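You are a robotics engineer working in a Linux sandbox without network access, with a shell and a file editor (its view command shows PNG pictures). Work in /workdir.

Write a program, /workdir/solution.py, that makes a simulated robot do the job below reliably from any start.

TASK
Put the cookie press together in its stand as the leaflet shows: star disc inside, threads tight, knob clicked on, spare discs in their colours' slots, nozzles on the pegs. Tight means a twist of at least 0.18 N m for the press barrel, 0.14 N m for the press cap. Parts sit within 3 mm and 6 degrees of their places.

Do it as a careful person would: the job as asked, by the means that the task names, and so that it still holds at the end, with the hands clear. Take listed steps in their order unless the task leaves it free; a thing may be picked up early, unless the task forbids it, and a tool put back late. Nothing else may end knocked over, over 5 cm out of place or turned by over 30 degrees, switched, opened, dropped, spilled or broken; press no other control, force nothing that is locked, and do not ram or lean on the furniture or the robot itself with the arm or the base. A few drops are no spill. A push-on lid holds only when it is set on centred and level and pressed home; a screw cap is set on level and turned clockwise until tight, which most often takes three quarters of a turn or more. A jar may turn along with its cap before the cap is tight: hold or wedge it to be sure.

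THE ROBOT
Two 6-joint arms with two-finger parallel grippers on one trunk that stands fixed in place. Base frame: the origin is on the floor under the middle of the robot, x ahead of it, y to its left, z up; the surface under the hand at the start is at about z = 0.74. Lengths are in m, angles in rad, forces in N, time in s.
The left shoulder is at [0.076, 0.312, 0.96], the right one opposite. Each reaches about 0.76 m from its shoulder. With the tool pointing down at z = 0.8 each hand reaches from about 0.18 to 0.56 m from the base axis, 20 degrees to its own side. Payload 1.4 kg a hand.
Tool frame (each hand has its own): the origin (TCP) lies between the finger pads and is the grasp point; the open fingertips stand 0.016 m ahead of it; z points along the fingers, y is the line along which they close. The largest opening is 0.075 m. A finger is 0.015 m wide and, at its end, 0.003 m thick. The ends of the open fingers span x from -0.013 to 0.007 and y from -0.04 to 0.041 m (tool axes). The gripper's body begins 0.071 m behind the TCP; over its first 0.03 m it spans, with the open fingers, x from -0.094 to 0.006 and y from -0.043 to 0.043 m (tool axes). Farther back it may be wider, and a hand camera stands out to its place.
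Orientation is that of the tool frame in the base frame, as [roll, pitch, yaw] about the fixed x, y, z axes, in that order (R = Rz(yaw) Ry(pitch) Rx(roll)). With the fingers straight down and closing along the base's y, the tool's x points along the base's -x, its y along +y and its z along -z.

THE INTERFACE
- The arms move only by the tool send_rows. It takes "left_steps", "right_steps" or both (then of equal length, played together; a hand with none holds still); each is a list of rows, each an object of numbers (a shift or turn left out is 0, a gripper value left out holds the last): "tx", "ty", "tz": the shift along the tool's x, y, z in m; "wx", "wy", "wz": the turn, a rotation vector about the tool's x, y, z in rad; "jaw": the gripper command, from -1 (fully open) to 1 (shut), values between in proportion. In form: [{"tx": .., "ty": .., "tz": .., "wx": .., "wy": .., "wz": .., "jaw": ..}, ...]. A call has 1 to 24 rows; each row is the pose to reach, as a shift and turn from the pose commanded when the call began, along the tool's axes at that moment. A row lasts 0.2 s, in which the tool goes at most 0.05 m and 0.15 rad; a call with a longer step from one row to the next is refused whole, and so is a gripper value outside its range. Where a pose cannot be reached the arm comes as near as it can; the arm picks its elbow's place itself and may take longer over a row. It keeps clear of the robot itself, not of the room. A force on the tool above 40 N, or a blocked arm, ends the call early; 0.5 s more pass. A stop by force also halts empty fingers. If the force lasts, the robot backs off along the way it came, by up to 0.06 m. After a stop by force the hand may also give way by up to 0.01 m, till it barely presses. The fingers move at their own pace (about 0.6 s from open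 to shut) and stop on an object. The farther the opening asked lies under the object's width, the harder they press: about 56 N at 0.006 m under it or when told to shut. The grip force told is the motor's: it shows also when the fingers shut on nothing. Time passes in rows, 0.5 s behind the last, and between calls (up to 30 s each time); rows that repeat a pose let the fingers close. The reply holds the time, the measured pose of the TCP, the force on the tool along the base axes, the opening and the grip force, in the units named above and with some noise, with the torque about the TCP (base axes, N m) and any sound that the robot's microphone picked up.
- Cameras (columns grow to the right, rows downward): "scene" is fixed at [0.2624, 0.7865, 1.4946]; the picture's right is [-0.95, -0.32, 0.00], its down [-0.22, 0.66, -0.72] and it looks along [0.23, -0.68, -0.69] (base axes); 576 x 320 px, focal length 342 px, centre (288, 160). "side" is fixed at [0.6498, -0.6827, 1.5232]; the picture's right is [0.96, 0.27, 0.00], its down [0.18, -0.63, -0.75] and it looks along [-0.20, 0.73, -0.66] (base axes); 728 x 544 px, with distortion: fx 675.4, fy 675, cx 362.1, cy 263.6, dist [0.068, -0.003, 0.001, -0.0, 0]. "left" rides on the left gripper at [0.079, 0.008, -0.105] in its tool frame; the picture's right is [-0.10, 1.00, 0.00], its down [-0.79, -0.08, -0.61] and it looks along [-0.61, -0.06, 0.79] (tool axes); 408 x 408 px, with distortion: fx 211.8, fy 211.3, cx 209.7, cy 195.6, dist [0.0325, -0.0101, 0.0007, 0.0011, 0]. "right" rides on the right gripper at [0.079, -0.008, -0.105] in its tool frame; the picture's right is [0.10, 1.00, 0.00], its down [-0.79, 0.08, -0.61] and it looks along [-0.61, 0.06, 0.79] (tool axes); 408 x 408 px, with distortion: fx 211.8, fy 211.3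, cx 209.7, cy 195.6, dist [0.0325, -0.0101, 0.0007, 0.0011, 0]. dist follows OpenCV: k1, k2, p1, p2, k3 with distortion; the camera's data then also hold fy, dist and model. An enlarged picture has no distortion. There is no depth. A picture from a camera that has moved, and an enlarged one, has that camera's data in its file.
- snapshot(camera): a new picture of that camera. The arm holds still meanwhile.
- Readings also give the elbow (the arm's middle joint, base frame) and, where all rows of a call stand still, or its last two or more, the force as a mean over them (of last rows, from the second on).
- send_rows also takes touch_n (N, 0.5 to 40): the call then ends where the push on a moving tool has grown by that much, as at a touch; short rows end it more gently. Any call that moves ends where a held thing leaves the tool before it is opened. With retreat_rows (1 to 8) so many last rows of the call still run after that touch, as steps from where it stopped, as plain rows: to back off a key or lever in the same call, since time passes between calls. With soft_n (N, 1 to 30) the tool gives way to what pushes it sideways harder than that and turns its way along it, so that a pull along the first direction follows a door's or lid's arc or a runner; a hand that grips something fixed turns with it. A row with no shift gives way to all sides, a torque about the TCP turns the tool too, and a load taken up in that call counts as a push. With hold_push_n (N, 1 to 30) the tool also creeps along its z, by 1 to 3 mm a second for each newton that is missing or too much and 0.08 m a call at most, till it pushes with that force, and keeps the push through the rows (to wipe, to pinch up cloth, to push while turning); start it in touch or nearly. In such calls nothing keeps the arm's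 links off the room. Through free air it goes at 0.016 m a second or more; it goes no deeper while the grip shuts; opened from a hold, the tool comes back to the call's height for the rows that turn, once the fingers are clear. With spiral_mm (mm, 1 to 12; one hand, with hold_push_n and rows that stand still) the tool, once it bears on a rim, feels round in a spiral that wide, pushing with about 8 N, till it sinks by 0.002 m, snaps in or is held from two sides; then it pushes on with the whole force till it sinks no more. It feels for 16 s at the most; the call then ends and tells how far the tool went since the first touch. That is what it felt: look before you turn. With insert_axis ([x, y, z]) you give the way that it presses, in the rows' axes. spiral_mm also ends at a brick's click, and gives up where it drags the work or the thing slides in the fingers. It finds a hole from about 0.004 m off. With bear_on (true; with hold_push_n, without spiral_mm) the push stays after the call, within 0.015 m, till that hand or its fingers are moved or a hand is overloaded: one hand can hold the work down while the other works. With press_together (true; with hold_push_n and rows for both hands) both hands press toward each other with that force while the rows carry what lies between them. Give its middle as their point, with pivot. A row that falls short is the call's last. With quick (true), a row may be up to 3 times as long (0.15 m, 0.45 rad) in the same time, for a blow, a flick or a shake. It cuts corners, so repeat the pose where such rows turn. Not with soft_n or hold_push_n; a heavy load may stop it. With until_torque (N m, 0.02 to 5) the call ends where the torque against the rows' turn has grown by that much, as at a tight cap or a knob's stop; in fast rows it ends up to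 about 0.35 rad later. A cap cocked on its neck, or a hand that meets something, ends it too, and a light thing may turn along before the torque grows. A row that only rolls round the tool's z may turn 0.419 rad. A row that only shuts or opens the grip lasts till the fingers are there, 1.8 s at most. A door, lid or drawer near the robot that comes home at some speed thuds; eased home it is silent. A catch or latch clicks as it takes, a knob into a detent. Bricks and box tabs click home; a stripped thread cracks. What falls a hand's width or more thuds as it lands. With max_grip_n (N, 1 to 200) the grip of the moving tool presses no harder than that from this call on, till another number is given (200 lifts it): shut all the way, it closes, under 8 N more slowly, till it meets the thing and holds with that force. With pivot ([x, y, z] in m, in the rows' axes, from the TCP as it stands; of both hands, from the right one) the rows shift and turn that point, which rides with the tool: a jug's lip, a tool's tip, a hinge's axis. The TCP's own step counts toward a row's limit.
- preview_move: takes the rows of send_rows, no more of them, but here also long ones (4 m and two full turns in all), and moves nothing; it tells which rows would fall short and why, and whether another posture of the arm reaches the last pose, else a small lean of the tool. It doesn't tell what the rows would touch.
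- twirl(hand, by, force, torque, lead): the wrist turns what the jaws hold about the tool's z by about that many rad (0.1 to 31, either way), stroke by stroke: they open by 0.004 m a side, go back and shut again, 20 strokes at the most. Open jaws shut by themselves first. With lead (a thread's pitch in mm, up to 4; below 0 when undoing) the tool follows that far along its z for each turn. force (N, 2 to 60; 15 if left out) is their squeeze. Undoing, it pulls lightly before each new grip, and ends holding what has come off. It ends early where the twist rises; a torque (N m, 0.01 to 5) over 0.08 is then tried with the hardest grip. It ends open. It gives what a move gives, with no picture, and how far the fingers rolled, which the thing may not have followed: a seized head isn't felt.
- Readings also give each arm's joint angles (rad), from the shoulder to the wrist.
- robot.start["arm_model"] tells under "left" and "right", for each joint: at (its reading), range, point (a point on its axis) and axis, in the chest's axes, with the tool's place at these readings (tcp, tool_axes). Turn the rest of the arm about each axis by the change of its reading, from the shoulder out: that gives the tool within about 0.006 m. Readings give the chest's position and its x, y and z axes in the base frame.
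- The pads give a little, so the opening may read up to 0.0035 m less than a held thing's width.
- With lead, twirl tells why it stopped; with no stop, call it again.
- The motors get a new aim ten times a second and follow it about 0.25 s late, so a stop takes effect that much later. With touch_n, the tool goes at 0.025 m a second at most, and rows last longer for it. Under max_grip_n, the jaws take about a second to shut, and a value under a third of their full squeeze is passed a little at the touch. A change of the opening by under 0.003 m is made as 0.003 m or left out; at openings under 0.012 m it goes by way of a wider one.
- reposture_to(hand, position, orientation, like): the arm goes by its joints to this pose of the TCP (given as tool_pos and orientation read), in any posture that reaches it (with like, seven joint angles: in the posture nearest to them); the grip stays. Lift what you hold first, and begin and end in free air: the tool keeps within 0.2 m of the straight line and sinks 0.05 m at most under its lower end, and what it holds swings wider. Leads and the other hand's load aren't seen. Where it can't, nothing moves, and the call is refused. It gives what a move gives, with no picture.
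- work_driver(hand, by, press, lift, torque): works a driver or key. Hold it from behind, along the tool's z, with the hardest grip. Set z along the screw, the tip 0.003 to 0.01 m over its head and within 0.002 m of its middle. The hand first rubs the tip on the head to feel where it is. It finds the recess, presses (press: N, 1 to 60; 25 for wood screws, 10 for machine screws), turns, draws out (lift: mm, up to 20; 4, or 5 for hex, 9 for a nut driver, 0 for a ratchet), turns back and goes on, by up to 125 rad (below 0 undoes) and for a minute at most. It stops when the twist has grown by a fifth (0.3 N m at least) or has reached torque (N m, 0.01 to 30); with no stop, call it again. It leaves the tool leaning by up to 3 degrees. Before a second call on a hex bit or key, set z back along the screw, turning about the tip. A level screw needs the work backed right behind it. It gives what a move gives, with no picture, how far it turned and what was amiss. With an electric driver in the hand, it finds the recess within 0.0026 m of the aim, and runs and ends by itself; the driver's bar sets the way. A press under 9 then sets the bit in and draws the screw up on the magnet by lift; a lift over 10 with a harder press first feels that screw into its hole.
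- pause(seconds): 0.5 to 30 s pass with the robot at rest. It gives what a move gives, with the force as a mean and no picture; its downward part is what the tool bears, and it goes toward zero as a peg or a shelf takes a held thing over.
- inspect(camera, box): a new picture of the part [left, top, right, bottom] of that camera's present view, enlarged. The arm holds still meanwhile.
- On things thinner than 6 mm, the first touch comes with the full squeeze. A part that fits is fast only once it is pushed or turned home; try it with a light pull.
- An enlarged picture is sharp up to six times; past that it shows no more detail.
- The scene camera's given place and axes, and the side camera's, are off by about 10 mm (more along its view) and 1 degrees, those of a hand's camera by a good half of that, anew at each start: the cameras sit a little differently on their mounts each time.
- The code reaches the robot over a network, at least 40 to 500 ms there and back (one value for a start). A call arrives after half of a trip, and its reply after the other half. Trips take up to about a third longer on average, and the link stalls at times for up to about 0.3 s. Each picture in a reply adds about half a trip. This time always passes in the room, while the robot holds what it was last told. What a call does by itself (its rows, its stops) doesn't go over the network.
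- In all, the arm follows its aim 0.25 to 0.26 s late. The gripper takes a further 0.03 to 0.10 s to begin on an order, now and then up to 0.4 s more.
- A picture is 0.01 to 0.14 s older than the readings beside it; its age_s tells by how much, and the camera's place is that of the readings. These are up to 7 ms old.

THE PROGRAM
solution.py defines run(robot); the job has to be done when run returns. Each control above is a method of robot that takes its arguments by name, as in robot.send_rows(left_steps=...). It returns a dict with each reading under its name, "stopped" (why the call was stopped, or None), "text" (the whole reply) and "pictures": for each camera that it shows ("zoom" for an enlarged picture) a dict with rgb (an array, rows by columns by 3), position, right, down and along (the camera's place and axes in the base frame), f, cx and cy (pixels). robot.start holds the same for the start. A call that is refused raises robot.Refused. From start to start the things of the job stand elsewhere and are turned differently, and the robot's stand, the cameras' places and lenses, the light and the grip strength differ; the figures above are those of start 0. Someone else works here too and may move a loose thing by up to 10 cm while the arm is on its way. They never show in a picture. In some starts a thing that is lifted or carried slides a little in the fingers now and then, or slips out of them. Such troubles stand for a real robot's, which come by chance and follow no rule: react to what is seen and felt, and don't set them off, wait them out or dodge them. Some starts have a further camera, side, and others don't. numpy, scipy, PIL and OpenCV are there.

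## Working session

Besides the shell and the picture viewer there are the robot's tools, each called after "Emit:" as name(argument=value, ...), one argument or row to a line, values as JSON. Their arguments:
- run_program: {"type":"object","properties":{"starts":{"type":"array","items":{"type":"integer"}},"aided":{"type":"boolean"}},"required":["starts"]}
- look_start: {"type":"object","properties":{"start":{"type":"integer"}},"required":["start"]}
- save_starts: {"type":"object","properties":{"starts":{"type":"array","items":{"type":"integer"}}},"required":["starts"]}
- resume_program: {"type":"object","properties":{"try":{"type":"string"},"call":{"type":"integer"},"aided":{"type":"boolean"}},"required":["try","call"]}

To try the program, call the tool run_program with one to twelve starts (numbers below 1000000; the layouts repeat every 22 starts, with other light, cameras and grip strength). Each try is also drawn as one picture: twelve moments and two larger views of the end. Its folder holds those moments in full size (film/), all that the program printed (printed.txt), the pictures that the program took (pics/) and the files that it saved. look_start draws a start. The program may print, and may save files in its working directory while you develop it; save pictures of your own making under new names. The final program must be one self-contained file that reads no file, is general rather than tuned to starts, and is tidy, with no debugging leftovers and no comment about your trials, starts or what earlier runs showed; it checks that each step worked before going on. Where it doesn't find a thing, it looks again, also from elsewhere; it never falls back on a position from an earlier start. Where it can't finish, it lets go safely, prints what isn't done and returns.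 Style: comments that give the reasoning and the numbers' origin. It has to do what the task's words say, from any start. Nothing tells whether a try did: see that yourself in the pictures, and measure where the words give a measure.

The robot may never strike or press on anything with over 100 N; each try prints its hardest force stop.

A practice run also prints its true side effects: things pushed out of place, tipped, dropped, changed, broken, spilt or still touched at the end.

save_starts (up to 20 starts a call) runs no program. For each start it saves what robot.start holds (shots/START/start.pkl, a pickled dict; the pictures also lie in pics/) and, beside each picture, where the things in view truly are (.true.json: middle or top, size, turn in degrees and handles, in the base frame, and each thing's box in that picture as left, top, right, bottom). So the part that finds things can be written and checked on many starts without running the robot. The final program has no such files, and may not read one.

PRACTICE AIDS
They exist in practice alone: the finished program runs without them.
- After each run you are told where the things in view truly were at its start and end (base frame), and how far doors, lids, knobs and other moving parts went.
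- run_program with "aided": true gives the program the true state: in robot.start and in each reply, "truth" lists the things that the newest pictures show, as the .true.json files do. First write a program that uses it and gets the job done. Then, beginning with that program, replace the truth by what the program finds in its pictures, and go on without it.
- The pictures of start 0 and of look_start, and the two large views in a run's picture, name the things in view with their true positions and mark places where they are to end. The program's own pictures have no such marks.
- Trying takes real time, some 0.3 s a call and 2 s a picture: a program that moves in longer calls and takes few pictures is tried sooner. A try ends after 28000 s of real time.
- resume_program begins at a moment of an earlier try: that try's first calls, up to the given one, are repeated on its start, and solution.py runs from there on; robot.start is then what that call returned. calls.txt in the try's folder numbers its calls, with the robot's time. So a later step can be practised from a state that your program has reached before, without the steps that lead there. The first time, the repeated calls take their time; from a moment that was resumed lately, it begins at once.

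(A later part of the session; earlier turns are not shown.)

```bash
cd /workdir && ls && wc -l src/*.py
```

```text
dev
pics
runs
shots
solution.py
src
src_032
src_033
start0
   119 src/00_head.py
   212 src/10_shapes.py
    86 src/15_parts.py
   224 src/20_vision.py
   387 src/30_arm.py
    99 src/35_kinds.py
   161 src/40_bench.py
   103 src/45_calibration.py
   194 src/50_survey.py
   165 src/60_planner.py
    76 src/65_eyes.py
   235 src/70_hands.py
   266 src/80_job.py
  2327 total
```

```bash
cd /workdir && cat src/00_head.py src/10_shapes.py src/15_parts.py
```

```text
"""Put the cookie press together in its stand, in the order of the leaflet."""
import itertools
from collections import Counter
from contextlib import suppress
from dataclasses import dataclass
from functools import cached_property

import cv2
import numpy as np
from scipy.optimize import least_squares
from scipy.sparse.csgraph import dijkstra
from scipy.spatial import ConvexHull
from scipy.spatial.transform import Rotation

MM = 1e-3
DEG = np.pi / 180
TABLE = 0.74  # height of the table top, from the robot's description
UP = np.array([0.0, 0.0, 1.0])


class Setback(Exception):
    """A step did not work out; it may be worth another go."""


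# --------------------------------------------------------------------------
# Poses. All are 4x4 matrices, and all helpers also take stacks of them.
# --------------------------------------------------------------------------

def unit(v):
    return v / np.maximum(np.linalg.norm(v, axis=-1, keepdims=True), 1e-12)


def dot(a, b):
    return np.einsum("...i,...i", a, b)


def shift(x=0.0, y=0.0, z=0.0):
    pose = np.tile(np.eye(4), np.broadcast(x, y, z).shape + (1, 1))
    pose[..., 0, 3], pose[..., 1, 3], pose[..., 2, 3] = x, y, z
    return pose


def plane_turn(i, j, angle):
    pose = np.tile(np.eye(4), np.shape(angle) + (1, 1))
    pose[..., i, i] = pose[..., j, j] = np.cos(angle)
    pose[..., j, i] = np.sin(angle)
    pose[..., i, j] = -np.sin(angle)
    return pose


def rx(angle):
    return plane_turn(1, 2, angle)


def ry(angle):
    return plane_turn(2, 0, angle)


def rz(angle):
    return plane_turn(0, 1, angle)


def inverse(pose):
    return np.linalg.inv(pose)


def rotate(pose, vectors):
    return vectors @ np.swapaxes(pose[..., :3, :3], -1, -2)


def carry(pose, points):
    """Points given in a pose's frame, in the frame that the pose is in."""
    points = np.asarray(points, float)
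    origin = pose[..., :3, 3] if points.ndim == 1 else pose[..., None, :3, 3]
    return rotate(pose, points) + origin


def nudge(pose, step):
    """The pose shifted by step[:3] and turned about its origin by step[3:]."""
    step = np.asarray(step, float)
    turn = Rotation.from_rotvec(step[..., 3:]).as_matrix()
    moved = np.broadcast_to(pose, np.broadcast_shapes(pose.shape, turn.shape[:-2] + (4, 4))).copy()
    moved[..., :3, :3] = turn @ pose[..., :3, :3]
    moved[..., :3, 3] += step[..., :3]
    return moved


def step_between(start, end):
    """The step that nudges one pose onto another."""
    turn = Rotation.from_matrix(end[..., :3, :3] @ np.swapaxes(start[..., :3, :3], -1, -2))
    return np.concatenate([end[..., :3, 3] - start[..., :3, 3], turn.as_rotvec()], axis=-1)


def about(pivot):
    """Matrix from a step that turns about a pivot to the same step about the origin."""
    matrix = np.eye(6)
    matrix[:3, 3:] = np.cross(np.eye(3), pivot)
    return matrix


def swing(a, b):
    """Rotation vector of the shortest turn from direction a to direction b."""
    axis = np.cross(a, b)
    return unit(axis) * np.arctan2(np.linalg.norm(axis, axis=-1), dot(a, b))[..., None]


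def angle_between(a, b):
    return np.arccos(np.clip(dot(unit(a), unit(b)), -1, 1))


def heading(pose):
    return np.arctan2(pose[..., 1, 0], pose[..., 0, 0])


def spread(across, height, tilt, spin):
    """Standard deviations of a pose, from millimetres and degrees."""
    return np.array([across * MM, across * MM, height * MM, tilt * DEG, tilt * DEG, spin * DEG])


# --------------------------------------------------------------------------
# Shapes: edges to match in pictures, convex solids that hide and obstruct.
# The builders take millimetres and degrees.
# --------------------------------------------------------------------------

class Solid:
    """A convex body; one can see through it along a bore about its z axis."""

    def __init__(self, corners, bore=0.0):
        hull = ConvexHull(np.asarray(corners, float) * MM)
        self.corners = hull.points[hull.vertices]
        self.faces = hull.points[hull.simplices]
        self.planes = np.unique(hull.equations.round(6), axis=0)
        self.middle = (self.corners.min(0) + self.corners.max(0)) / 2
        self.radius = np.linalg.norm(self.corners - self.middle, axis=1).max()
        self.bore = bore * MM

    def distance(self, points):
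        """Signed distance; off a corner it errs on the near, safe side."""
        return (self.planes[:, :3] @ points.T + self.planes[:, 3:]).max(0)

    def hides(self, eye, points):
        # Shrunk by 0.6 mm, so that a body does not hide its own rounded edges.
        outside = self.planes[:, :3] @ eye + self.planes[:, 3] + 0.6 * MM
        rate = (points - eye) @ self.planes[:, :3].T + 1e-12
        enter = np.where(rate < 0, -outside / rate, 0).max(1).clip(0, 1)
        leave = np.where(rate > 0, -outside / rate, 1).min(1).clip(0, 1)
        hidden = enter < leave
        if self.bore:
            off_axis = [np.hypot(*(eye + (points - eye) * t[:, None]).T[:2]) for t in (enter, leave)]
            hidden &= np.maximum(*off_axis) > self.bore + 0.6 * MM
        return hidden

    def skin(self, pitch):
        """Points all over the surface, about a pitch apart."""
        points = []
        for a, b, c in self.faces:
            n = int(2 * max(map(np.linalg.norm, (a - b, b - c, c - a))) / pitch) + 1
            i, j = np.triu_indices(n + 1)
            points.append(a + np.outer(i / n, b - a) + np.outer(1 - j / n, c - a))
        points = np.vstack(points)
        # In each cell keep the point on the most faces, so the edges survive.
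        faces = (np.abs(points @ self.planes[:, :3].T + self.planes[:, 3]) < 1e-5).sum(1)
        points = points[np.argsort(-faces, kind="stable")]
        _, first = np.unique((points / pitch).round(), axis=0, return_index=True)
        return np.unique(np.vstack([self.corners, points[first]]).round(6), axis=0)


def polygon(radius, sides, x=0.0, y=0.0):
    angles = np.arange(sides) * 2 * np.pi / sides
    return np.c_[x + radius * np.cos(angles), y + radius * np.sin(angles)]


def rectangle(length, width, x=0.0, y=0.0):
    return np.array([(-1, -1), (1, -1), (1, 1), (-1, 1)]) * (length / 2, width / 2) + (x, y)


def prism(outline, low, high, bore=0.0):
    return Solid([(*corner, z) for corner in outline for z in (low, high)], bore)


def turned(profile, bore=0.0, x=0.0, y=0.0):
    """A solid of revolution from (radius, height) pairs."""
    return Solid([(*corner, z) for r, z in profile for corner in polygon(r, 16, x, y)], bore)


def edge_rows(points, along, face_a, face_b, fillet=0.0):
    """Rows of: the fillet's centre, the edge's direction, both normals, fillet."""
    points, along, face_a, face_b = np.broadcast_arrays(points, along, face_a, face_b)
    centres = points - fillet * (face_a + face_b) / (1 + dot(face_a, face_b))[:, None]
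    return np.c_[centres * MM, along, face_a, face_b, np.full(len(points), fillet * MM)]


def level_edges(points, outward, z, faces, fillet):
    """`faces` are the slopes of the two normals: 0 is outward, 90 is up."""
    outward = np.c_[outward, np.zeros(len(points))]
    a, b = (outward * np.cos(slope * DEG) + UP * np.sin(slope * DEG) for slope in faces)
    return edge_rows(np.c_[points, np.full(len(points), z)], np.cross(UP, outward), a, b, fillet)


def strew(a, b, pitch):
    a, b = np.asarray(a, float), np.asarray(b, float)
    count = max(1, round(np.linalg.norm(b - a) / pitch))
    return a + np.outer((np.arange(count) + 0.7) / (count + 0.4), b - a)


def rim(outline, z, faces, fillet=0.0, pitch=5.0):
    rows = []
    for a, b in zip(outline, np.roll(outline, -1, axis=0)):
        points = strew(a, b, pitch)
        outward = np.tile(unit(b - a)[::-1] * (1, -1), (len(points), 1))
        rows.append(level_edges(points, outward, z, faces, fillet))
    return np.vstack(rows)


def circle(radius, z, faces, fillet=0.0, count=36, x=0.0, y=0.0):
    return level_edges(polygon(radius, count, x, y), polygon(1, count), z, faces, fillet)


def uprights(outline, low, high, fillet=0.0, pitch=5.0):
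    outward = np.c_[unit(np.roll(outline, -1, axis=0) - outline)[:, ::-1] * (1, -1), np.zeros(len(outline))]
    return np.vstack([
        edge_rows(strew((*corner, low), (*corner, high), pitch), UP, outward[i - 1], outward[i], fillet)
        for i, corner in enumerate(outline)])


def flank(low, high, pitch=3.5, x=0.0, y=0.0):
    """A cone between two (radius, height) pairs; its outline depends on the eye."""
    points = strew(low, high, pitch)
    normal = unit(np.subtract(high, low))[::-1] * (1, -1)
    return np.c_[points * MM, np.tile([*normal, x * MM, y * MM], (len(points), 1))]


TOP, BOTTOM, FOOT = (0, 90), (-90, 0), (0, 0)  # the faces that meet in an edge
ON_TOP, UNDERNEATH = (90, 90), (-90, -90)


class Shape:
    def __init__(self, solids, edges=(), flanks=()):
        self.solids = solids
        self.edges = np.vstack([np.zeros((0, 13)), *edges])
        self.flanks = np.vstack([np.zeros((0, 6)), *flanks])
        self.corners = np.vstack([solid.corners for solid in solids])
        self.middle = (self.corners.min(0) + self.corners.max(0)) / 2
        self.radius = np.linalg.norm(self.corners - self.middle, axis=1).max()

    @cached_property
    def skin(self):
        return np.vstack([solid.skin(np.clip(solid.radius / 3.5, 5 * MM, 25 * MM)) for solid in self.solids])

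    def outline(self, eye):
        """Points and directions of the edges that are turned toward an eye."""
        centre, along, a, b, fillet = np.split(self.edges, [3, 6, 9, 12], axis=1)
        sight = unit(eye - centre)
        sees_a, sees_b = dot(a, sight) > 0.03, dot(b, sight) > 0.03
        grazing = unit(np.cross(along, sight))
        grazing *= np.sign(dot(grazing, a + b))[:, None]
        both = sees_a & sees_b
        points = centre + fillet * np.where(both[:, None], unit(a + b), grazing)
        # A well rounded edge shows only where it is the silhouette.
        shown = (sees_a | sees_b) & ~(both & (fillet[:, 0] > 2 * MM))
        points, directions = [points[shown]], [along[shown]]

        r, z, out, up, x, y = self.flanks.T
        cosine = (out * r - up * (eye[2] - z)) / (out * np.hypot(eye[0] - x, eye[1] - y) + 1e-9)
        for side in (-1, 1):
            angle = np.arctan2(eye[1] - y, eye[0] - x) + side * np.arccos(cosine.clip(-1, 1))
            cos, sin = np.cos(angle), np.sin(angle)
            points.append(np.c_[x + r * cos, y + r * sin, z][np.abs(cosine) < 1])
            directions.append(np.c_[-up * cos, -up * sin, out][np.abs(cosine) < 1])
        return np.vstack(points), np.vstack(directions)


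@dataclass(eq=False)
class Thing:
    name: str
    shape: Shape
    pose: np.ndarray

    def at(self, pose):
        return Thing(self.name, self.shape, pose)

    @property
    def middle(self):
        return carry(self.pose, self.shape.middle)

    @property
    def axis(self):
        return self.pose[:3, 2]

    @property
    def corners(self):
        return carry(self.pose, self.shape.corners)

    def hides(self, eye, points):
        back = inverse(self.pose)
        eye, points = carry(back, eye), carry(back, points)
        rays = unit(points - eye)
        hidden = np.zeros(len(points), bool)
        for solid in self.shape.solids:
            to_middle = solid.middle - eye
            near = to_middle @ to_middle - (rays @ to_middle).clip(0) ** 2 < solid.radius ** 2
            if near.any():
                hidden[near] |= solid.hides(eye, points[near])
        return hidden

    def distance(self, points, limit):
        """Signed distance of points from the thing, cut off at a limit."""
        result = np.full(len(points), limit)
        offset = points - self.middle
        close = np.flatnonzero(dot(offset, offset) < (self.shape.radius + limit) ** 2)
        local = carry(inverse(self.pose), points[close])
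        for solid in self.shape.solids if len(close) else ():
            inside = ((local > solid.corners.min(0) - limit) & (local < solid.corners.max(0) + limit)).all(1)
            if inside.any():
                result[close[inside]] = np.minimum(result[close[inside]], solid.distance(local[inside]))
        return result


def room_about(shape, poses, obstacles, limit=0.03):
    """Distance from the table and the obstacles for each pose of a shape."""
    room = (carry(poses, shape.corners)[..., 2].min(1) - TABLE).clip(None, limit)
    middles = carry(poses, shape.middle)
    for thing in obstacles:
        close = thing.distance(middles, shape.radius + limit) < shape.radius + limit
        if close.any():
            points = carry(poses[close], shape.skin)
            distances = thing.distance(points.reshape(-1, 3), limit).reshape(len(points), -1)
            room[close] = np.minimum(room[close], distances.min(1))
    return room


# --------------------------------------------------------------------------
# The things of the job, measured in enlarged pictures. A part's z axis points
# up when it is assembled, and its origin is at the middle of its lower end.
# --------------------------------------------------------------------------

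DECK = 18.0  # top of the stand's plate
PEGS = [(-60, -24), (-105, -24), (-85, 26)]
SLOT_X, SLOT_YS = 88.0, (33, 0, -33)
HOLDER_SPOTS, TRIVET = [(55, -20), (55, 20), (55, 60)], (58, -70)  # on the slotted board
BOARDS = ("first board", "second board")


def stand_shape():
    plate, wall = rectangle(260, 110), polygon(41.1, 6)
    solids = [prism(plate, 0, DECK), prism(wall, DECK - 2, 26, bore=33)]
    # An edge in a shaded corner shows half a millimetre up the wall.
    edges = [rim(plate, DECK - 0.4, TOP, 1.2, 10), rim(rectangle(259, 109), -0.4, FOOT, pitch=20),
             rim(wall, 26, TOP), rim(wall, DECK + 0.5, FOOT, pitch=10),
             rim(polygon(36.5, 6), 26, (180, 90)), rim(polygon(34.2, 6), DECK + 0.5, (180, 180), pitch=10)]
    flanks = []
    for y in SLOT_YS:
        holder = rectangle(55.1, 10.2, SLOT_X, y)
        solids.append(prism(holder, DECK - 2, 32))
        edges += [rim(holder, 32, TOP, pitch=6), rim(holder, DECK + 0.5, FOOT, pitch=6), uprights(holder, DECK, 32)]
    for x, y in PEGS:
        profile = [(8.3, DECK), (8.3, 27.3), (5.5, 30.5)]
        solids.append(turned(profile, x=x, y=y))
        edges += [circle(5.5, 30.5, (40, 90), count=12, x=x, y=y), circle(8.3, DECK, FOOT, count=14, x=x, y=y)]
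        flanks += [flank(low, high, 3, x, y) for low, high in zip(profile, profile[1:])]
    return Shape(solids, edges, flanks)


def board_shapes():
    """The plain drying board, the slotted one's disc holders and trivet, and both together."""
    slab = rectangle(210, 210)
    plain = Shape([prism(slab, 0, 10)], [rim(slab, 10, TOP, 1, 10), rim(slab, 0.5, FOOT, pitch=20)])
    outlines = [rectangle(55.1, 10.2, x, y) for x, y in HOLDER_SPOTS]
    holders = Shape([*(prism(outline, 8, 24) for outline in outlines), turned([(18, 8), (18, 19.5)], 0, *TRIVET)],
                    [rim(outline, z, faces, pitch=10) for outline in outlines for z, faces in ((24, TOP), (10, FOOT))])
    return plain, holders, Shape(plain.solids + holders.solids, [plain.edges, holders.edges])


def on_edge(x, y, floor):
    """The pose of a disc that stands in a slot."""
    return shift(x * MM, y * MM, (floor + 23.5) * MM) @ rx(np.pi / 2) @ shift(z=-MM)


def leaflet_shape():
    """A card on a prop, leaning back 30 degrees from the middle of its lower edge."""
    outline = np.array([(55, 210, 95), (0, 210, 0), (0, -210, 0), (55, -210, 95)])
    front = unit(np.array([-95, 0, 55]))
    return Shape([Solid([(x, y, z) for x, z in ((0, 0), (153, 265), (193, 0)) for y in (-210, 210)])],
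                 [edge_rows(strew(a, b, np.linalg.norm(b - a) / 25), unit(b - a), front, front)
                  for a, b in zip(outline, outline[1:])])


STAND, LEAFLET = stand_shape(), leaflet_shape()
PLAIN_BOARD, HOLDERS, SLOTTED_BOARD = board_shapes()
RACKS = [*(on_edge(x, y, 10) for x, y in HOLDER_SPOTS), shift(*np.r_[TRIVET, 19.5] * MM)]  # where discs dry
HEXAGON = polygon(33.5, 6)
RING = Shape([prism(HEXAGON, 3, 20, bore=26.6), prism(HEXAGON, 0, 4, bore=19.3)],
             [rim(HEXAGON, 20, TOP, 0.5), rim(HEXAGON, 0, BOTTOM, 0.5), uprights(HEXAGON, 0, 20, 2.1),
              circle(26.6, 20, ON_TOP), circle(19.3, 3.5, ON_TOP, count=24), circle(19.3, 0, UNDERNEATH)])
DISC = Shape([turned([(23.5, 0), (23.5, 2)])],
             [circle(23.5, 2, TOP, 0.4, count=48), circle(23.5, 0, BOTTOM, 0.4, count=48)])
NOZZLE = Shape([turned([(12.5, 0), (12.5, 14), (4.5, 42)])],
               [circle(12.5, 0, BOTTOM, count=24), circle(12.5, 14, (0, 16), 3, count=24),
                circle(3.2, 42, ON_TOP, count=8), circle(9.8, 0.5, UNDERNEATH, count=18)],
               [flank((12.5, 0), (12.5, 14)), flank((12.5, 14), (4.5, 42))])
BARREL = Shape([turned([(24, 0), (24, 85)], bore=21)],
               [circle(r, end - up * chamfer, (up * a, up * b)) for end, up in ((0, -1), (85, 1))
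                for r, chamfer, a, b in ((24, 1, 0, 45), (23, 0, 45, 90), (22, 0, 90, 90), (21, 1, 135, 135))],
               [flank((24, 3), (24, 82), 4)])
PLUNGER = Shape([turned([(18.5, 0), (20.5, 2), (20.5, 12)]), turned([(4.5, 10), (4.5, 110), (2.8, 112.5)])],
                [circle(20.4, 12, TOP, 0.5), circle(20.5, 2, (-45, 0)), circle(18.5, 0, (-90, -45), count=18),
                 circle(2.9, 112.5, (35, 90), count=8), circle(4.5, 110, (0, 35), count=10)],
                [flank((20.5, 2), (20.5, 12)), flank((4.5, 12), (4.5, 110))])
CAP = Shape([turned([(29, 0), (29, 15), (27, 17)])],
            [circle(27, 17, (45, 90)), circle(28.7, 15.3, (0, 45)), circle(28.7, 0, BOTTOM),
             circle(5.25, 17, ON_TOP, count=16), circle(26, 0, UNDERNEATH)],
            [flank((28.7, 0), (28.7, 15.3))])
KNOB = Shape([turned([(11, 8), (19, 13), (19, 22.5), (18, 25), (15.5, 26)]), turned([(11, 0), (11, 10)])],
             [circle(19, 26, TOP, 3.5), circle(19, 13, (-58, 0), 2.1), circle(11, 0, BOTTOM, count=20),
              circle(6.3, 0, UNDERNEATH, count=10)],
             [flank((19, 14), (19, 22.5)), flank((11, 0), (11, 8))])
```

```bash
cd /workdir && cat src/20_vision.py src/35_kinds.py src/40_bench.py
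```

```text
# --------------------------------------------------------------------------
# Matching shapes to pictures. The metal parts mirror the wood, so their
# colours say little; their edges, with their directions, say a lot.
# --------------------------------------------------------------------------

DIRECTIONS = 12  # edge directions told apart in the coarse search


class View:
    """An enlarged (so undistorted) picture, with the camera's pose."""

    def __init__(self, picture, pose, blockers=()):
        self.rgb = np.ascontiguousarray(picture["rgb"], np.uint8)
        self.focal = picture["f"]
        self.centre = np.array([picture["cx"], picture["cy"]]) - 0.5  # to array indices
        self.size = np.array(self.rgb.shape[1::-1])
        self.pose = pose
        self.blockers = list(blockers)  # the robot's links at that moment

    @property
    def eye(self):
        return self.pose[:3, 3]

    @cached_property
    def tones(self):
        """Log colours: a step in them is a contrast, whatever the light."""
        return np.log(cv2.GaussianBlur(self.rgb.astype(np.float32), (0, 0), 0.8) + 25)

    @cached_property
    def slopes(self):
        """Gradient of the channel that changes most, and the grain's share of it."""
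        tones = cv2.GaussianBlur(self.tones, (0, 0), 0.7)
        gx, gy = (cv2.Sobel(tones, -1, *order) / 8 for order in ((1, 0), (0, 1)))
        best = (gx ** 2 + gy ** 2).argmax(2)[..., None]
        gx, gy = (np.take_along_axis(g, best, 2)[..., 0] for g in (gx, gy))
        return gx, gy, max(float(np.median(np.hypot(gx, gy))), 0.003)

    @cached_property
    def edge_distances(self):
        """For each direction, the distance in half pixels to the next such edge."""
        gx, gy, grain = self.slopes
        scaled = [(g / grain * 100).clip(-30000, 30000).astype(np.int16) for g in (gx, gy)]
        edges = cv2.Canny(*scaled, 250, 450, L2gradient=True) > 0
        sector = np.arctan2(gx, -gy) / np.pi * DIRECTIONS
        maps = []
        for k in range(DIRECTIONS):
            off = np.abs((sector - k + DIRECTIONS / 2) % DIRECTIONS - DIRECTIONS / 2)
            maps.append(cv2.distanceTransform(np.uint8(~(edges & (off < 1.2))), cv2.DIST_L2, 3))
        return np.uint8(2 * np.minimum(maps, 127) + 0.5)

    def project(self, points):
        local = (points - self.eye) @ self.pose[:3, :3]
        return local[..., :2] / np.maximum(local[..., 2:], 1e-3) * self.focal + self.centre

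    def ray(self, pixels):
        flat = (np.asarray(pixels, float) - self.centre) / self.focal
        return rotate(self.pose, np.concatenate([flat, np.ones_like(flat[..., :1])], axis=-1))

    def drop(self, pixels, height):
        """Where the rays through pixels reach a height."""
        ray = self.ray(pixels)
        return self.eye + ray * (height - self.eye[2]) / np.minimum(ray[..., 2:], -1e-3)

    def frames(self, points, border=3):
        pixels = self.project(points)
        return ((pixels > border) & (pixels < self.size - 1 - border)).all(-1)

    def shows(self, points, things=()):
        shown = self.frames(points)
        for thing in (*things, *self.blockers):
            if shown.any():
                shown[shown] = ~thing.hides(self.eye, points[shown])
        return shown

    def scale(self, point):
        """Pixels per metre at a point."""
        return self.focal / max((point - self.eye) @ self.pose[:3, 2], 0.02)

    def sample(self, pixels):
        pixels = pixels.astype(np.float32)
        return cv2.remap(self.tones, pixels[..., 0], pixels[..., 1], cv2.INTER_LINEAR,
                         borderMode=cv2.BORDER_REPLICATE)

    def colours(self, points):
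        return np.exp(self.sample(self.project(points)[None])[0]) - 25

    def nearness(self, pixels, sectors, reach):
        """1 on an edge of the right direction, falling to 0 at `reach` pixels."""
        x = (pixels[..., 0] + 0.5).astype(np.int32).clip(0, self.size[0] - 1)
        y = (pixels[..., 1] + 0.5).astype(np.int32).clip(0, self.size[1] - 1)
        return (1 - (self.edge_distances[sectors, y, x] / np.float32(2 * reach)) ** 2).clip(0)


def stitch(tiles):
    """One view from overlapping ones of the same camera pose, their exposures evened out."""
    focal = tiles[0].focal
    centre = np.max([view.centre * focal / view.focal for view in tiles], axis=0) - 8
    extent = np.max([(view.size - view.centre) * focal / view.focal for view in tiles], axis=0) - 8
    size = (centre + extent).astype(int)
    total, weights = np.zeros((*size[::-1], 3), np.float32), np.full((*size[::-1], 1), 1e-9, np.float32)
    gains = []
    for view in tiles:
        warp = np.c_[np.eye(2), -view.centre] * focal / view.focal + np.c_[np.zeros((2, 2)), centre]
        rgb = cv2.warpAffine(np.float32(view.rgb), warp, size, borderMode=cv2.BORDER_REPLICATE)
        weight = cv2.warpAffine(np.float32(np.outer(*map(np.bartlett, view.size[::-1]))), warp, size)[..., None]
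        shared = ((weight > 1e-3) & (weights > 1e-3))[..., 0]
        gains.append(np.median((total[shared] / weights[shared] + 1) / (rgb[shared] + 1), 0) if gains else np.ones(3))
        total += rgb * weight * np.float32(gains[-1])
        weights += weight
    rgb = (total / weights / np.median(gains, axis=0)).clip(0, 255)
    picture = {"rgb": rgb, "f": focal, "cx": centre[0] + 0.5, "cy": centre[1] + 0.5}
    return View(picture, tiles[0].pose, tiles[0].blockers)


class Trace:
    """The visible edges of a thing in one view, and how they move with it."""

    def __init__(self, view, thing, others=()):
        points, along = thing.shape.outline(carry(inverse(thing.pose), view.eye))
        points, along = carry(thing.pose, points), rotate(thing.pose, along)
        shown = view.shows(points, [thing, *others])
        points, along = points[shown], along[shown]
        self.view, self.count, self.points = view, len(points), points
        self.share = shown.mean() if len(shown) else 0.0
        self.scale = view.scale(thing.middle)
        self.pixels = view.project(points)
        self.along = unit(view.project(points + 1e-5 * along) - self.pixels)
        self.across = self.along[:, ::-1] * (1, -1)
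        angles = np.arctan2(self.along[:, 1], self.along[:, 0])
        self.sectors = np.round(angles / np.pi * DIRECTIONS).astype(int) % DIRECTIONS
        moves = [*np.eye(3), *(np.cross(axis, points - thing.middle) for axis in np.eye(3))]
        self.rates = np.stack([(view.project(points + 1e-6 * move) - self.pixels) * 1e6 for move in moves], -1)

    def offsets(self, reach):
        """Pixels across each edge to the likeliest step in the picture, or NaN."""
        steps = np.arange(-np.ceil(reach) - 1.5, np.ceil(reach) + 1.6, 0.5)
        line = self.pixels[:, None] + self.across[:, None] * steps[:, None]
        before, on, after = (self.view.sample(line + k * self.along[:, None]) for k in (-1.5, 0, 1.5))
        tones = (before + on + after) / 3
        slope = np.linalg.norm(tones[:, 3:] - tones[:, :-3], axis=2) / 1.5
        sideways = np.linalg.norm((after - before)[:, 1:-2] + (after - before)[:, 2:-1], axis=2) / 6
        steps = steps[2:-3] + 0.25
        left, peak, right = slope[:, :-2], slope[:, 1:-1], slope[:, 2:]
        is_edge = (peak > left) & (peak >= right) & (peak > 3 * self.view.slopes[2])
        is_edge &= sideways[:, 1:-1] < 0.6 * peak
        merit = is_edge * np.minimum(peak, 0.1) ** 0.5 * np.exp(-1.4 * (steps / reach) ** 2)
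        rows, best = np.arange(self.count), merit.argmax(1)
        left, peak, right = left[rows, best], peak[rows, best], right[rows, best]
        found = steps[best] + 0.25 * (left - right) / np.minimum(left - 2 * peak + right, -1e-9)
        return np.where(merit[rows, best] > 0, found, np.nan)


@dataclass
class Match:
    thing: Thing
    score: float  # share of the visible edge points that lie on an edge
    count: int  # visible edge points
    information: np.ndarray  # inverse covariance of a step about the middle


def displaced(thing, step):
    """The thing shifted, and turned about its middle."""
    middle = shift(*thing.shape.middle)
    return thing.at(nudge(thing.pose @ middle, step) @ inverse(middle))


def traces_of(views, thing, others):
    return [trace for trace in (Trace(view, thing, others) for view in views) if trace.count >= 6]


def rough_step(traces, freedom, rounds):
    """Shrinking random search for the step that lays the edges on the picture's."""
    random = np.random.default_rng(0)
    rates = [(trace.rates @ freedom).astype(np.float32) for trace in traces]
    sway = [np.sqrt((rate ** 2).sum((1, 2)).mean()) for rate in rates]  # pixels
    best, cover = np.zeros((1, freedom.shape[1])), np.eye(freedom.shape[1]) * 1.3
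    for k in range(rounds):
        steps = best[random.integers(len(best), size=1200)] + random.normal(size=(1200, len(cover))) @ cover
        steps = np.vstack([best, steps]).astype(np.float32)
        merit = 0
        for trace, rate, pixels in zip(traces, rates, sway):
            moved = trace.pixels.astype(np.float32) + np.tensordot(steps, rate, (1, 2))
            merit = merit + trace.view.nearness(moved, trace.sectors, max(2.5, pixels * 0.6 ** (k + 1))).sum(1)
        merit = merit / sum(trace.count for trace in traces) - 0.004 * dot(steps, steps)
        best = steps[np.argsort(-merit)[:30]]
        cover = 0.6 * np.linalg.cholesky(np.cov(best.T) + 1e-4 * np.eye(len(cover))).T
    return best[:5].mean(0)


def match(views, thing, freedom, others=(), search=True):
    """Fit a thing's pose to pictures.

    `freedom` holds the standard deviations of the pose, or in its columns the
    steps, one standard deviation long, by which the thing may be off.
    """
    freedom = np.diag(freedom) if np.ndim(freedom) == 1 else freedom
    step = np.zeros(freedom.shape[1])
    nothing = Match(thing, 0.0, 0, np.zeros((6, 6)))
    if search:
        traces = traces_of(views, thing, others)
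        if not traces:
            return nothing
        step = rough_step(traces, freedom, 6).astype(float)
    for reach in (6, 4, 2.5, 2):
        traces = traces_of(views, displaced(thing, freedom @ step), others)
        if not traces:
            return nothing
        # The shapes are good to about 0.25 mm, edges are found to 0.6 pixels.
        blur = [np.hypot(0.6, 0.25 * MM * trace.scale) for trace in traces]
        offsets = np.concatenate([t.offsets(reach * max(1, b)) / b for t, b in zip(traces, blur)])
        rates = np.vstack([np.einsum("ni,nij->nj", t.across, t.rates) / b for t, b in zip(traces, blur)])
        found = np.isfinite(offsets)
        offsets, rates, start = offsets[found], rates[found], step
        lever = rates @ freedom
        for width in reach * np.array([0.8, 0.6, 0.45, 0.45, 0.45]):
            misfit = offsets - lever @ (step - start)
            # Neighbours along an edge err together, so four count as one.
            weight = 0.25 / (1 + (misfit / width) ** 2) ** 2
            normal = lever.T * weight @ lever + np.eye(len(step))
            step = step + np.linalg.solve(normal, lever.T @ (weight * misfit) - step)
    score = np.exp(-0.25 * misfit ** 2).sum() / len(found)
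    return Match(displaced(thing, freedom @ step), score, len(found), rates.T * weight @ rates)


# --------------------------------------------------------------------------
# What is known of each kind of part: how it may lie and how it may be held.
# --------------------------------------------------------------------------

PLAY = 11 * MM  # how much wider than a part the fingers open


@dataclass(eq=False)
class Grip:
    tool: np.ndarray  # in the part's frame
    width: float
    cost: float = 0.0
    bears: bool = False  # the fingertips are set on what the part lies on

    @property
    def opening(self):
        return min(self.width + PLAY, OPEN)


def side_grips(width, height, depth, cost=0.0, leans=(-180, 180)):
    """Grips across the axis; the pads touch `depth` ahead of the TCP, the tips are at 16."""
    return [Grip(shift(z=height * MM) @ ry(np.pi - lean * DEG) @ shift(z=-depth * MM), width * MM, cost)
            for lean in np.arange(*leans, 7.5)]


def end_grip(length, depth, cost=0.0):
    """A grip along the axis, which lies `depth` ahead of the TCP."""
    return Grip(shift(z=length * MM / 2) @ rx(np.pi / 2) @ shift(z=-depth * MM), length * MM, cost)


def flat_grip(lean):
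    """A grip on the rim of a disc that lies flat, with the fingertips' lowest corners."""
    return Grip(ry(np.pi - lean * DEG) @ shift(*-TIPS) @ shift(-6 * MM * np.sign(lean)), 47 * MM, 1.0, True)


def upended(thing):
    return thing.at(thing.pose @ shift(*thing.shape.middle) @ rx(np.pi) @ shift(*-thing.shape.middle))


def resting(shape, tilt):
    """The pose of a tilted shape that lies on z = 0 with its middle over the origin."""
    pose = ry(tilt * DEG) @ rz(np.pi / 2) @ shift(*-shape.middle)
    return shift(z=-carry(pose, shape.corners)[:, 2].min()) @ pose


@dataclass(eq=False)
class Kind:
    shape: Shape
    colours: tuple
    rests: tuple  # tilts at which it comes to rest: the usual ones, then the others
    steady: tuple  # tilts at which it may be set down on the table
    squeeze: float  # N
    grips: list
    sides: int = 36
    reversible: bool = False

    @cached_property
    def turns(self):
        """The turns that leave the part as it is."""
        spins = Thing("spins", self.shape, rz(np.arange(self.sides) * 2 * np.pi / self.sides))
        return np.vstack([spins.pose, upended(spins).pose]) if self.reversible else spins.pose

    def offset(self, part, goal):
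        """The shortest step, about its middle, that lays a part on a goal."""
        goals = goal.pose @ self.turns
        turns = swing(part.axis, goals[:, :3, 2]) if self.sides > 6 else step_between(part.pose, goals)[:, 3:]
        return np.r_[goal.middle - part.middle, turns[dot(turns, turns).argmin()]]


def disc_kind(colour):
    grips = [end_grip(2, 23), *side_grips(47, 1, 11.5, 0.1, (-90, 90)), *map(flat_grip, np.arange(-45, 46, 7.5))]
    return Kind(DISC, (colour,), ((0,), (25, 90)), (), 20, grips, reversible=True)


def nozzle_kind():
    """Its cylinder is just long enough for two hands: one from the tip's side, one from the base's."""
    grips = [grip for depth, cost in ((11, 0), (13.5, 0.4))
             for grip in side_grips(25, 13, depth, cost, (-60, 60)) + side_grips(25, 4.5, depth + 0.5, cost, (60, 300))]
    return Kind(NOZZLE, STEEL, ((0,), (106,)), (0, 106), 25, [*grips, end_grip(42, 12, 1.5)])


STEEL = ("wood", "grey", "black")  # whatever it mirrors
NOZZLES = ["first nozzle", "second nozzle", "third nozzle"]
# The big ones come first, since they hide the others. The push fits need a hard squeeze.
KINDS = {
    "barrel": Kind(BARREL, STEEL, ((90,), (0, 76)), (0, 90), 30,
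                   side_grips(48, 62, 3) + side_grips(48, 42, 6, 0.1) + side_grips(48, 42, 11.5, 0.6)),
    "plunger": Kind(PLUNGER, STEEL, ((0,), (99,)), (0, 99), 50, side_grips(9, 100, 7) + side_grips(9, 55, 10)),
    "ring": Kind(RING, STEEL, ((0, 180), (90,)), (0,), 25,
                 side_grips(58, 19, 10, 0, (-90, 90)) + side_grips(58, 7, 10, 0, (90, 270)), sides=6),
    "cap": Kind(CAP, STEEL, ((0, 180), (18, 90, 162)), (0,), 25,
                side_grips(58, 12, 9, 0, (-90, 90)) + side_grips(58, 5, 9, 0, (90, 270))),
    "red disc": disc_kind("red"), "green disc": disc_kind("green"), "blue disc": disc_kind("blue"),
    "star disc": disc_kind("yellow"),
    "knob": Kind(KNOB, ("black",), ((0, 180), (58, 90)), (0,), 45, side_grips(38, 18, 5) + side_grips(38, 16, 11, 0.3)),
    **dict.fromkeys(NOZZLES, nozzle_kind()),
}


# --------------------------------------------------------------------------
# The bench: what stands where, and how the arms get about in it.
# --------------------------------------------------------------------------

# The robot's plinth and mast, and bounds beyond which the room may have walls.
SURROUNDINGS = Thing("surroundings", Shape([
    prism(rectangle(350, 900, -25), 0, 170), turned([(60, 170), (60, 900)]), prism(rectangle(500, 2000, 1150), 0, 900),
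    *(prism(rectangle(2000, 500, 0, y), 0, 900) for y in (-1050, 1050))]), shift(z=TABLE))
# Until the parts are found, the hands keep above the tallest (the plunger on its board).
UNEXPLORED = Thing("unexplored", Shape([prism(rectangle(700, 1600, 650), 0, 140),
                                        prism(rectangle(300, 1600, 830), 0, 400)]), shift(z=TABLE))
TRANSIT_MARGIN = 18 * MM  # a moving hand trails its aim by about a centimetre


def joint_distance(a, b):
    """About how far the hand travels, in metres."""
    return np.linalg.norm((a - b) * (0.5, 0.5, 0.4, 0.25, 0.17, 0.1), axis=-1)


def cheapest_path(costs, true_cost, patience):
    """Cheapest way from node 0 to node 1 and its cost; the guessed costs are checked only as needed."""
    checked = set()
    for _ in range(patience):
        totals, before = dijkstra(costs, indices=0, return_predecessors=True)
        if np.isinf(totals[1]):
            break
        path = [1]
        while path[0] != 0:
            path.insert(0, before[path[0]])
        for edge in sorted(set(zip(path, path[1:])) - checked, key=min):
            guess, costs[edge] = costs[edge], true_cost(*edge)
            checked.add(edge)
            if costs[edge] > guess + 0.02:
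                break
        else:
            return path, totals[1]
    return [], np.inf


class Bench:
    def __init__(self, robot):
        readings = dict(robot.start)
        self.arms = [Arm(robot, side, readings) for side in ("left", "right")]
        self.things, self.explored = {}, False
        self.random = np.random.default_rng(0)

    def other(self, arm):
        return self.arms[arm is self.arms[0]]

    def around(self, *names):
        """All things but the named ones."""
        return [thing for name, thing in self.things.items() if name not in names]

    def beside(self, name):
        """All that may hide the named thing, held parts too."""
        return [*self.around(name), *(load for load in self.loads() if load.name != name)]

    def holder(self):
        return next((arm for arm in self.arms if arm.held), None)

    def loads(self):
        return [arm.load for arm in self.arms if arm.held]

    def obstacles(self, arm):
        other = self.other(arm)
        return [*self.around(), SURROUNDINGS, *other.body(), *([other.load] if other.held else []),
                *([] if self.explored else [UNEXPLORED])]

    def route(self, arm, goal, width):
        """Corners of a free joint path, or None. The detours raise the hand or draw it back."""
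        ends = np.array([arm.q, goal])
        obstacles = self.obstacles(arm)
        room = arm.clearance(ends, width, obstacles, arm.held)

        def true_cost(i, j):
            line = np.linspace(nodes[i], nodes[j], int(lengths[i, j] / 0.012) + 3)
            # Near its ends, a path need not have more room than they have.
            wanted = (room - 1 * MM + 0.15 * joint_distance(line[:, None], ends)).min(1).clip(None, TRANSIT_MARGIN)
            lack = np.zeros(len(line))
            for k in (1, 2, 0):
                lack[k::3] = (wanted[k::3] - arm.clearance(line[k::3], width, obstacles, arm.held)).clip(0)
                if (lack > 1 * MM + wanted.clip(0) / 2).any():
                    return np.inf
            return lengths[i, j] + 4 * MM * (lack.max() / MM) ** 2

        escapes = np.vstack([*(ends - lift * np.eye(6)[1] for lift in (0.1, 0.22, 0.4)),
                             arm.model.solve(arm.model.tool(ends) @ shift(z=-0.08))])
        for extra in (0, 12, 30, 100):
            scattered = self.random.choice(escapes, extra) + self.random.normal(0, 0.25, (extra, 6))
            nodes = np.vstack([escapes, scattered, OUTER_LOOKOUT])
            nodes = nodes[arm.model.slack(nodes) > 0]
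            nodes = np.vstack([ends, nodes[arm.clearance(nodes, width, obstacles, arm.held) > 5 * MM]])
            lengths = joint_distance(nodes[:, None], nodes) + 0.02
            path, _ = cheapest_path(lengths.copy(), true_cost, 40 + 3 * extra)
            if path:
                return nodes[path]
        return None

    def go(self, arm, goal, width=None):
        """Move an arm through free air, opening or narrowing its fingers on the way."""
        if arm.model.slack(goal) < -0.05:
            raise Setback(f"the {arm.side} arm does not reach")
        if joint_distance(arm.q, goal) > 3 * MM or width is not None:
            self.go_to_any(arm, [goal], width)

    def go_to_any(self, arm, goals, width):
        for goal in goals:
            corners = self.route(arm, goal, max(arm.width, width or 0))
            if corners is not None:
                return arm.follow(corners, 0.045, width)
        raise Setback(f"no free way for the {arm.side} arm")

    def park(self, arm):
        if joint_distance(arm.q, OUTER_LOOKOUT) > 0.03:
            self.go(arm, OUTER_LOOKOUT)

    def park_both(self):
        with suppress(Setback):  # the right arm may have to make way first
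            self.park(self.arms[0])
        self.park(self.arms[1])
        self.park(self.arms[0])

    def panorama(self, arm, posture=None):
        if posture is not None:
            self.park(self.other(arm))
            self.go(arm, posture, None if arm.held else 0.0)  # shut fingers hide less
        arm.model.trim(np.eye(4))
        return arm.panorama([*self.other(arm).body(), *self.loads()])

    def viewpoints(self, arm, point, near, far, count=3000):
        """Postures in which a point lies in the half of the picture that the fingers leave free."""
        uniform = self.random.uniform
        cameras = (shift(*point) @ rz(uniform(-np.pi, np.pi, count)) @ ry(uniform(5, 65, count) * DEG)
                   @ shift(z=uniform(near, far, count)) @ rx(np.pi) @ rz(uniform(-np.pi, np.pi, count))
                   @ rx(-uniform(18, 26, count) * DEG) @ ry(uniform(-12, 12, count) * DEG))
        postures = arm.model.solve(cameras @ inverse(arm.model.mount))
        postures = postures[arm.model.slack(postures) > 0.08]
        return postures[arm.clearance(postures, OPEN, self.obstacles(arm), arm.held) > TRANSIT_MARGIN]

    def vantages(self, arm, thing, far, taste, keep_off=()):
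        """The best viewpoints of a thing and their merits; `taste` rates the directions toward the camera."""
        point = thing.middle - 0.025 * UP  # so that what it stands on shows too
        choice = self.viewpoints(arm, point, 0.22, far, 8000)
        choice = choice[arm.clearance(choice, OPEN, keep_off) > TRANSIT_MARGIN]
        sights = arm.model.camera(choice)[:, :3, 3] - point
        merits = taste(unit(sights)) - np.linalg.norm(sights, axis=1) - 0.3 * joint_distance(choice, arm.q)
        blockers = [*self.other(arm).body(), *self.around(thing.name)]
        shortlist = np.argsort(-merits)[:120:3]
        for i in shortlist:
            merits[i] -= 2 * np.any([other.hides(point + sights[i], thing.corners) for other in blockers], axis=0).mean()
        best = shortlist[np.argsort(-merits[shortlist])[:4]]
        return choice[best], merits[best]

    def face(self, thing, taste):
        """Bring the empty hand that can do so best to look at a thing. Returns its arm."""
        options = {arm: self.vantages(arm, thing, 0.45, taste) for arm in self.arms if not arm.held}
        arm = max(options, key=lambda arm: options[arm][1].max(initial=-np.inf))
        self.go_to_any(arm, options[arm][0], 0.0)
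        return arm
```

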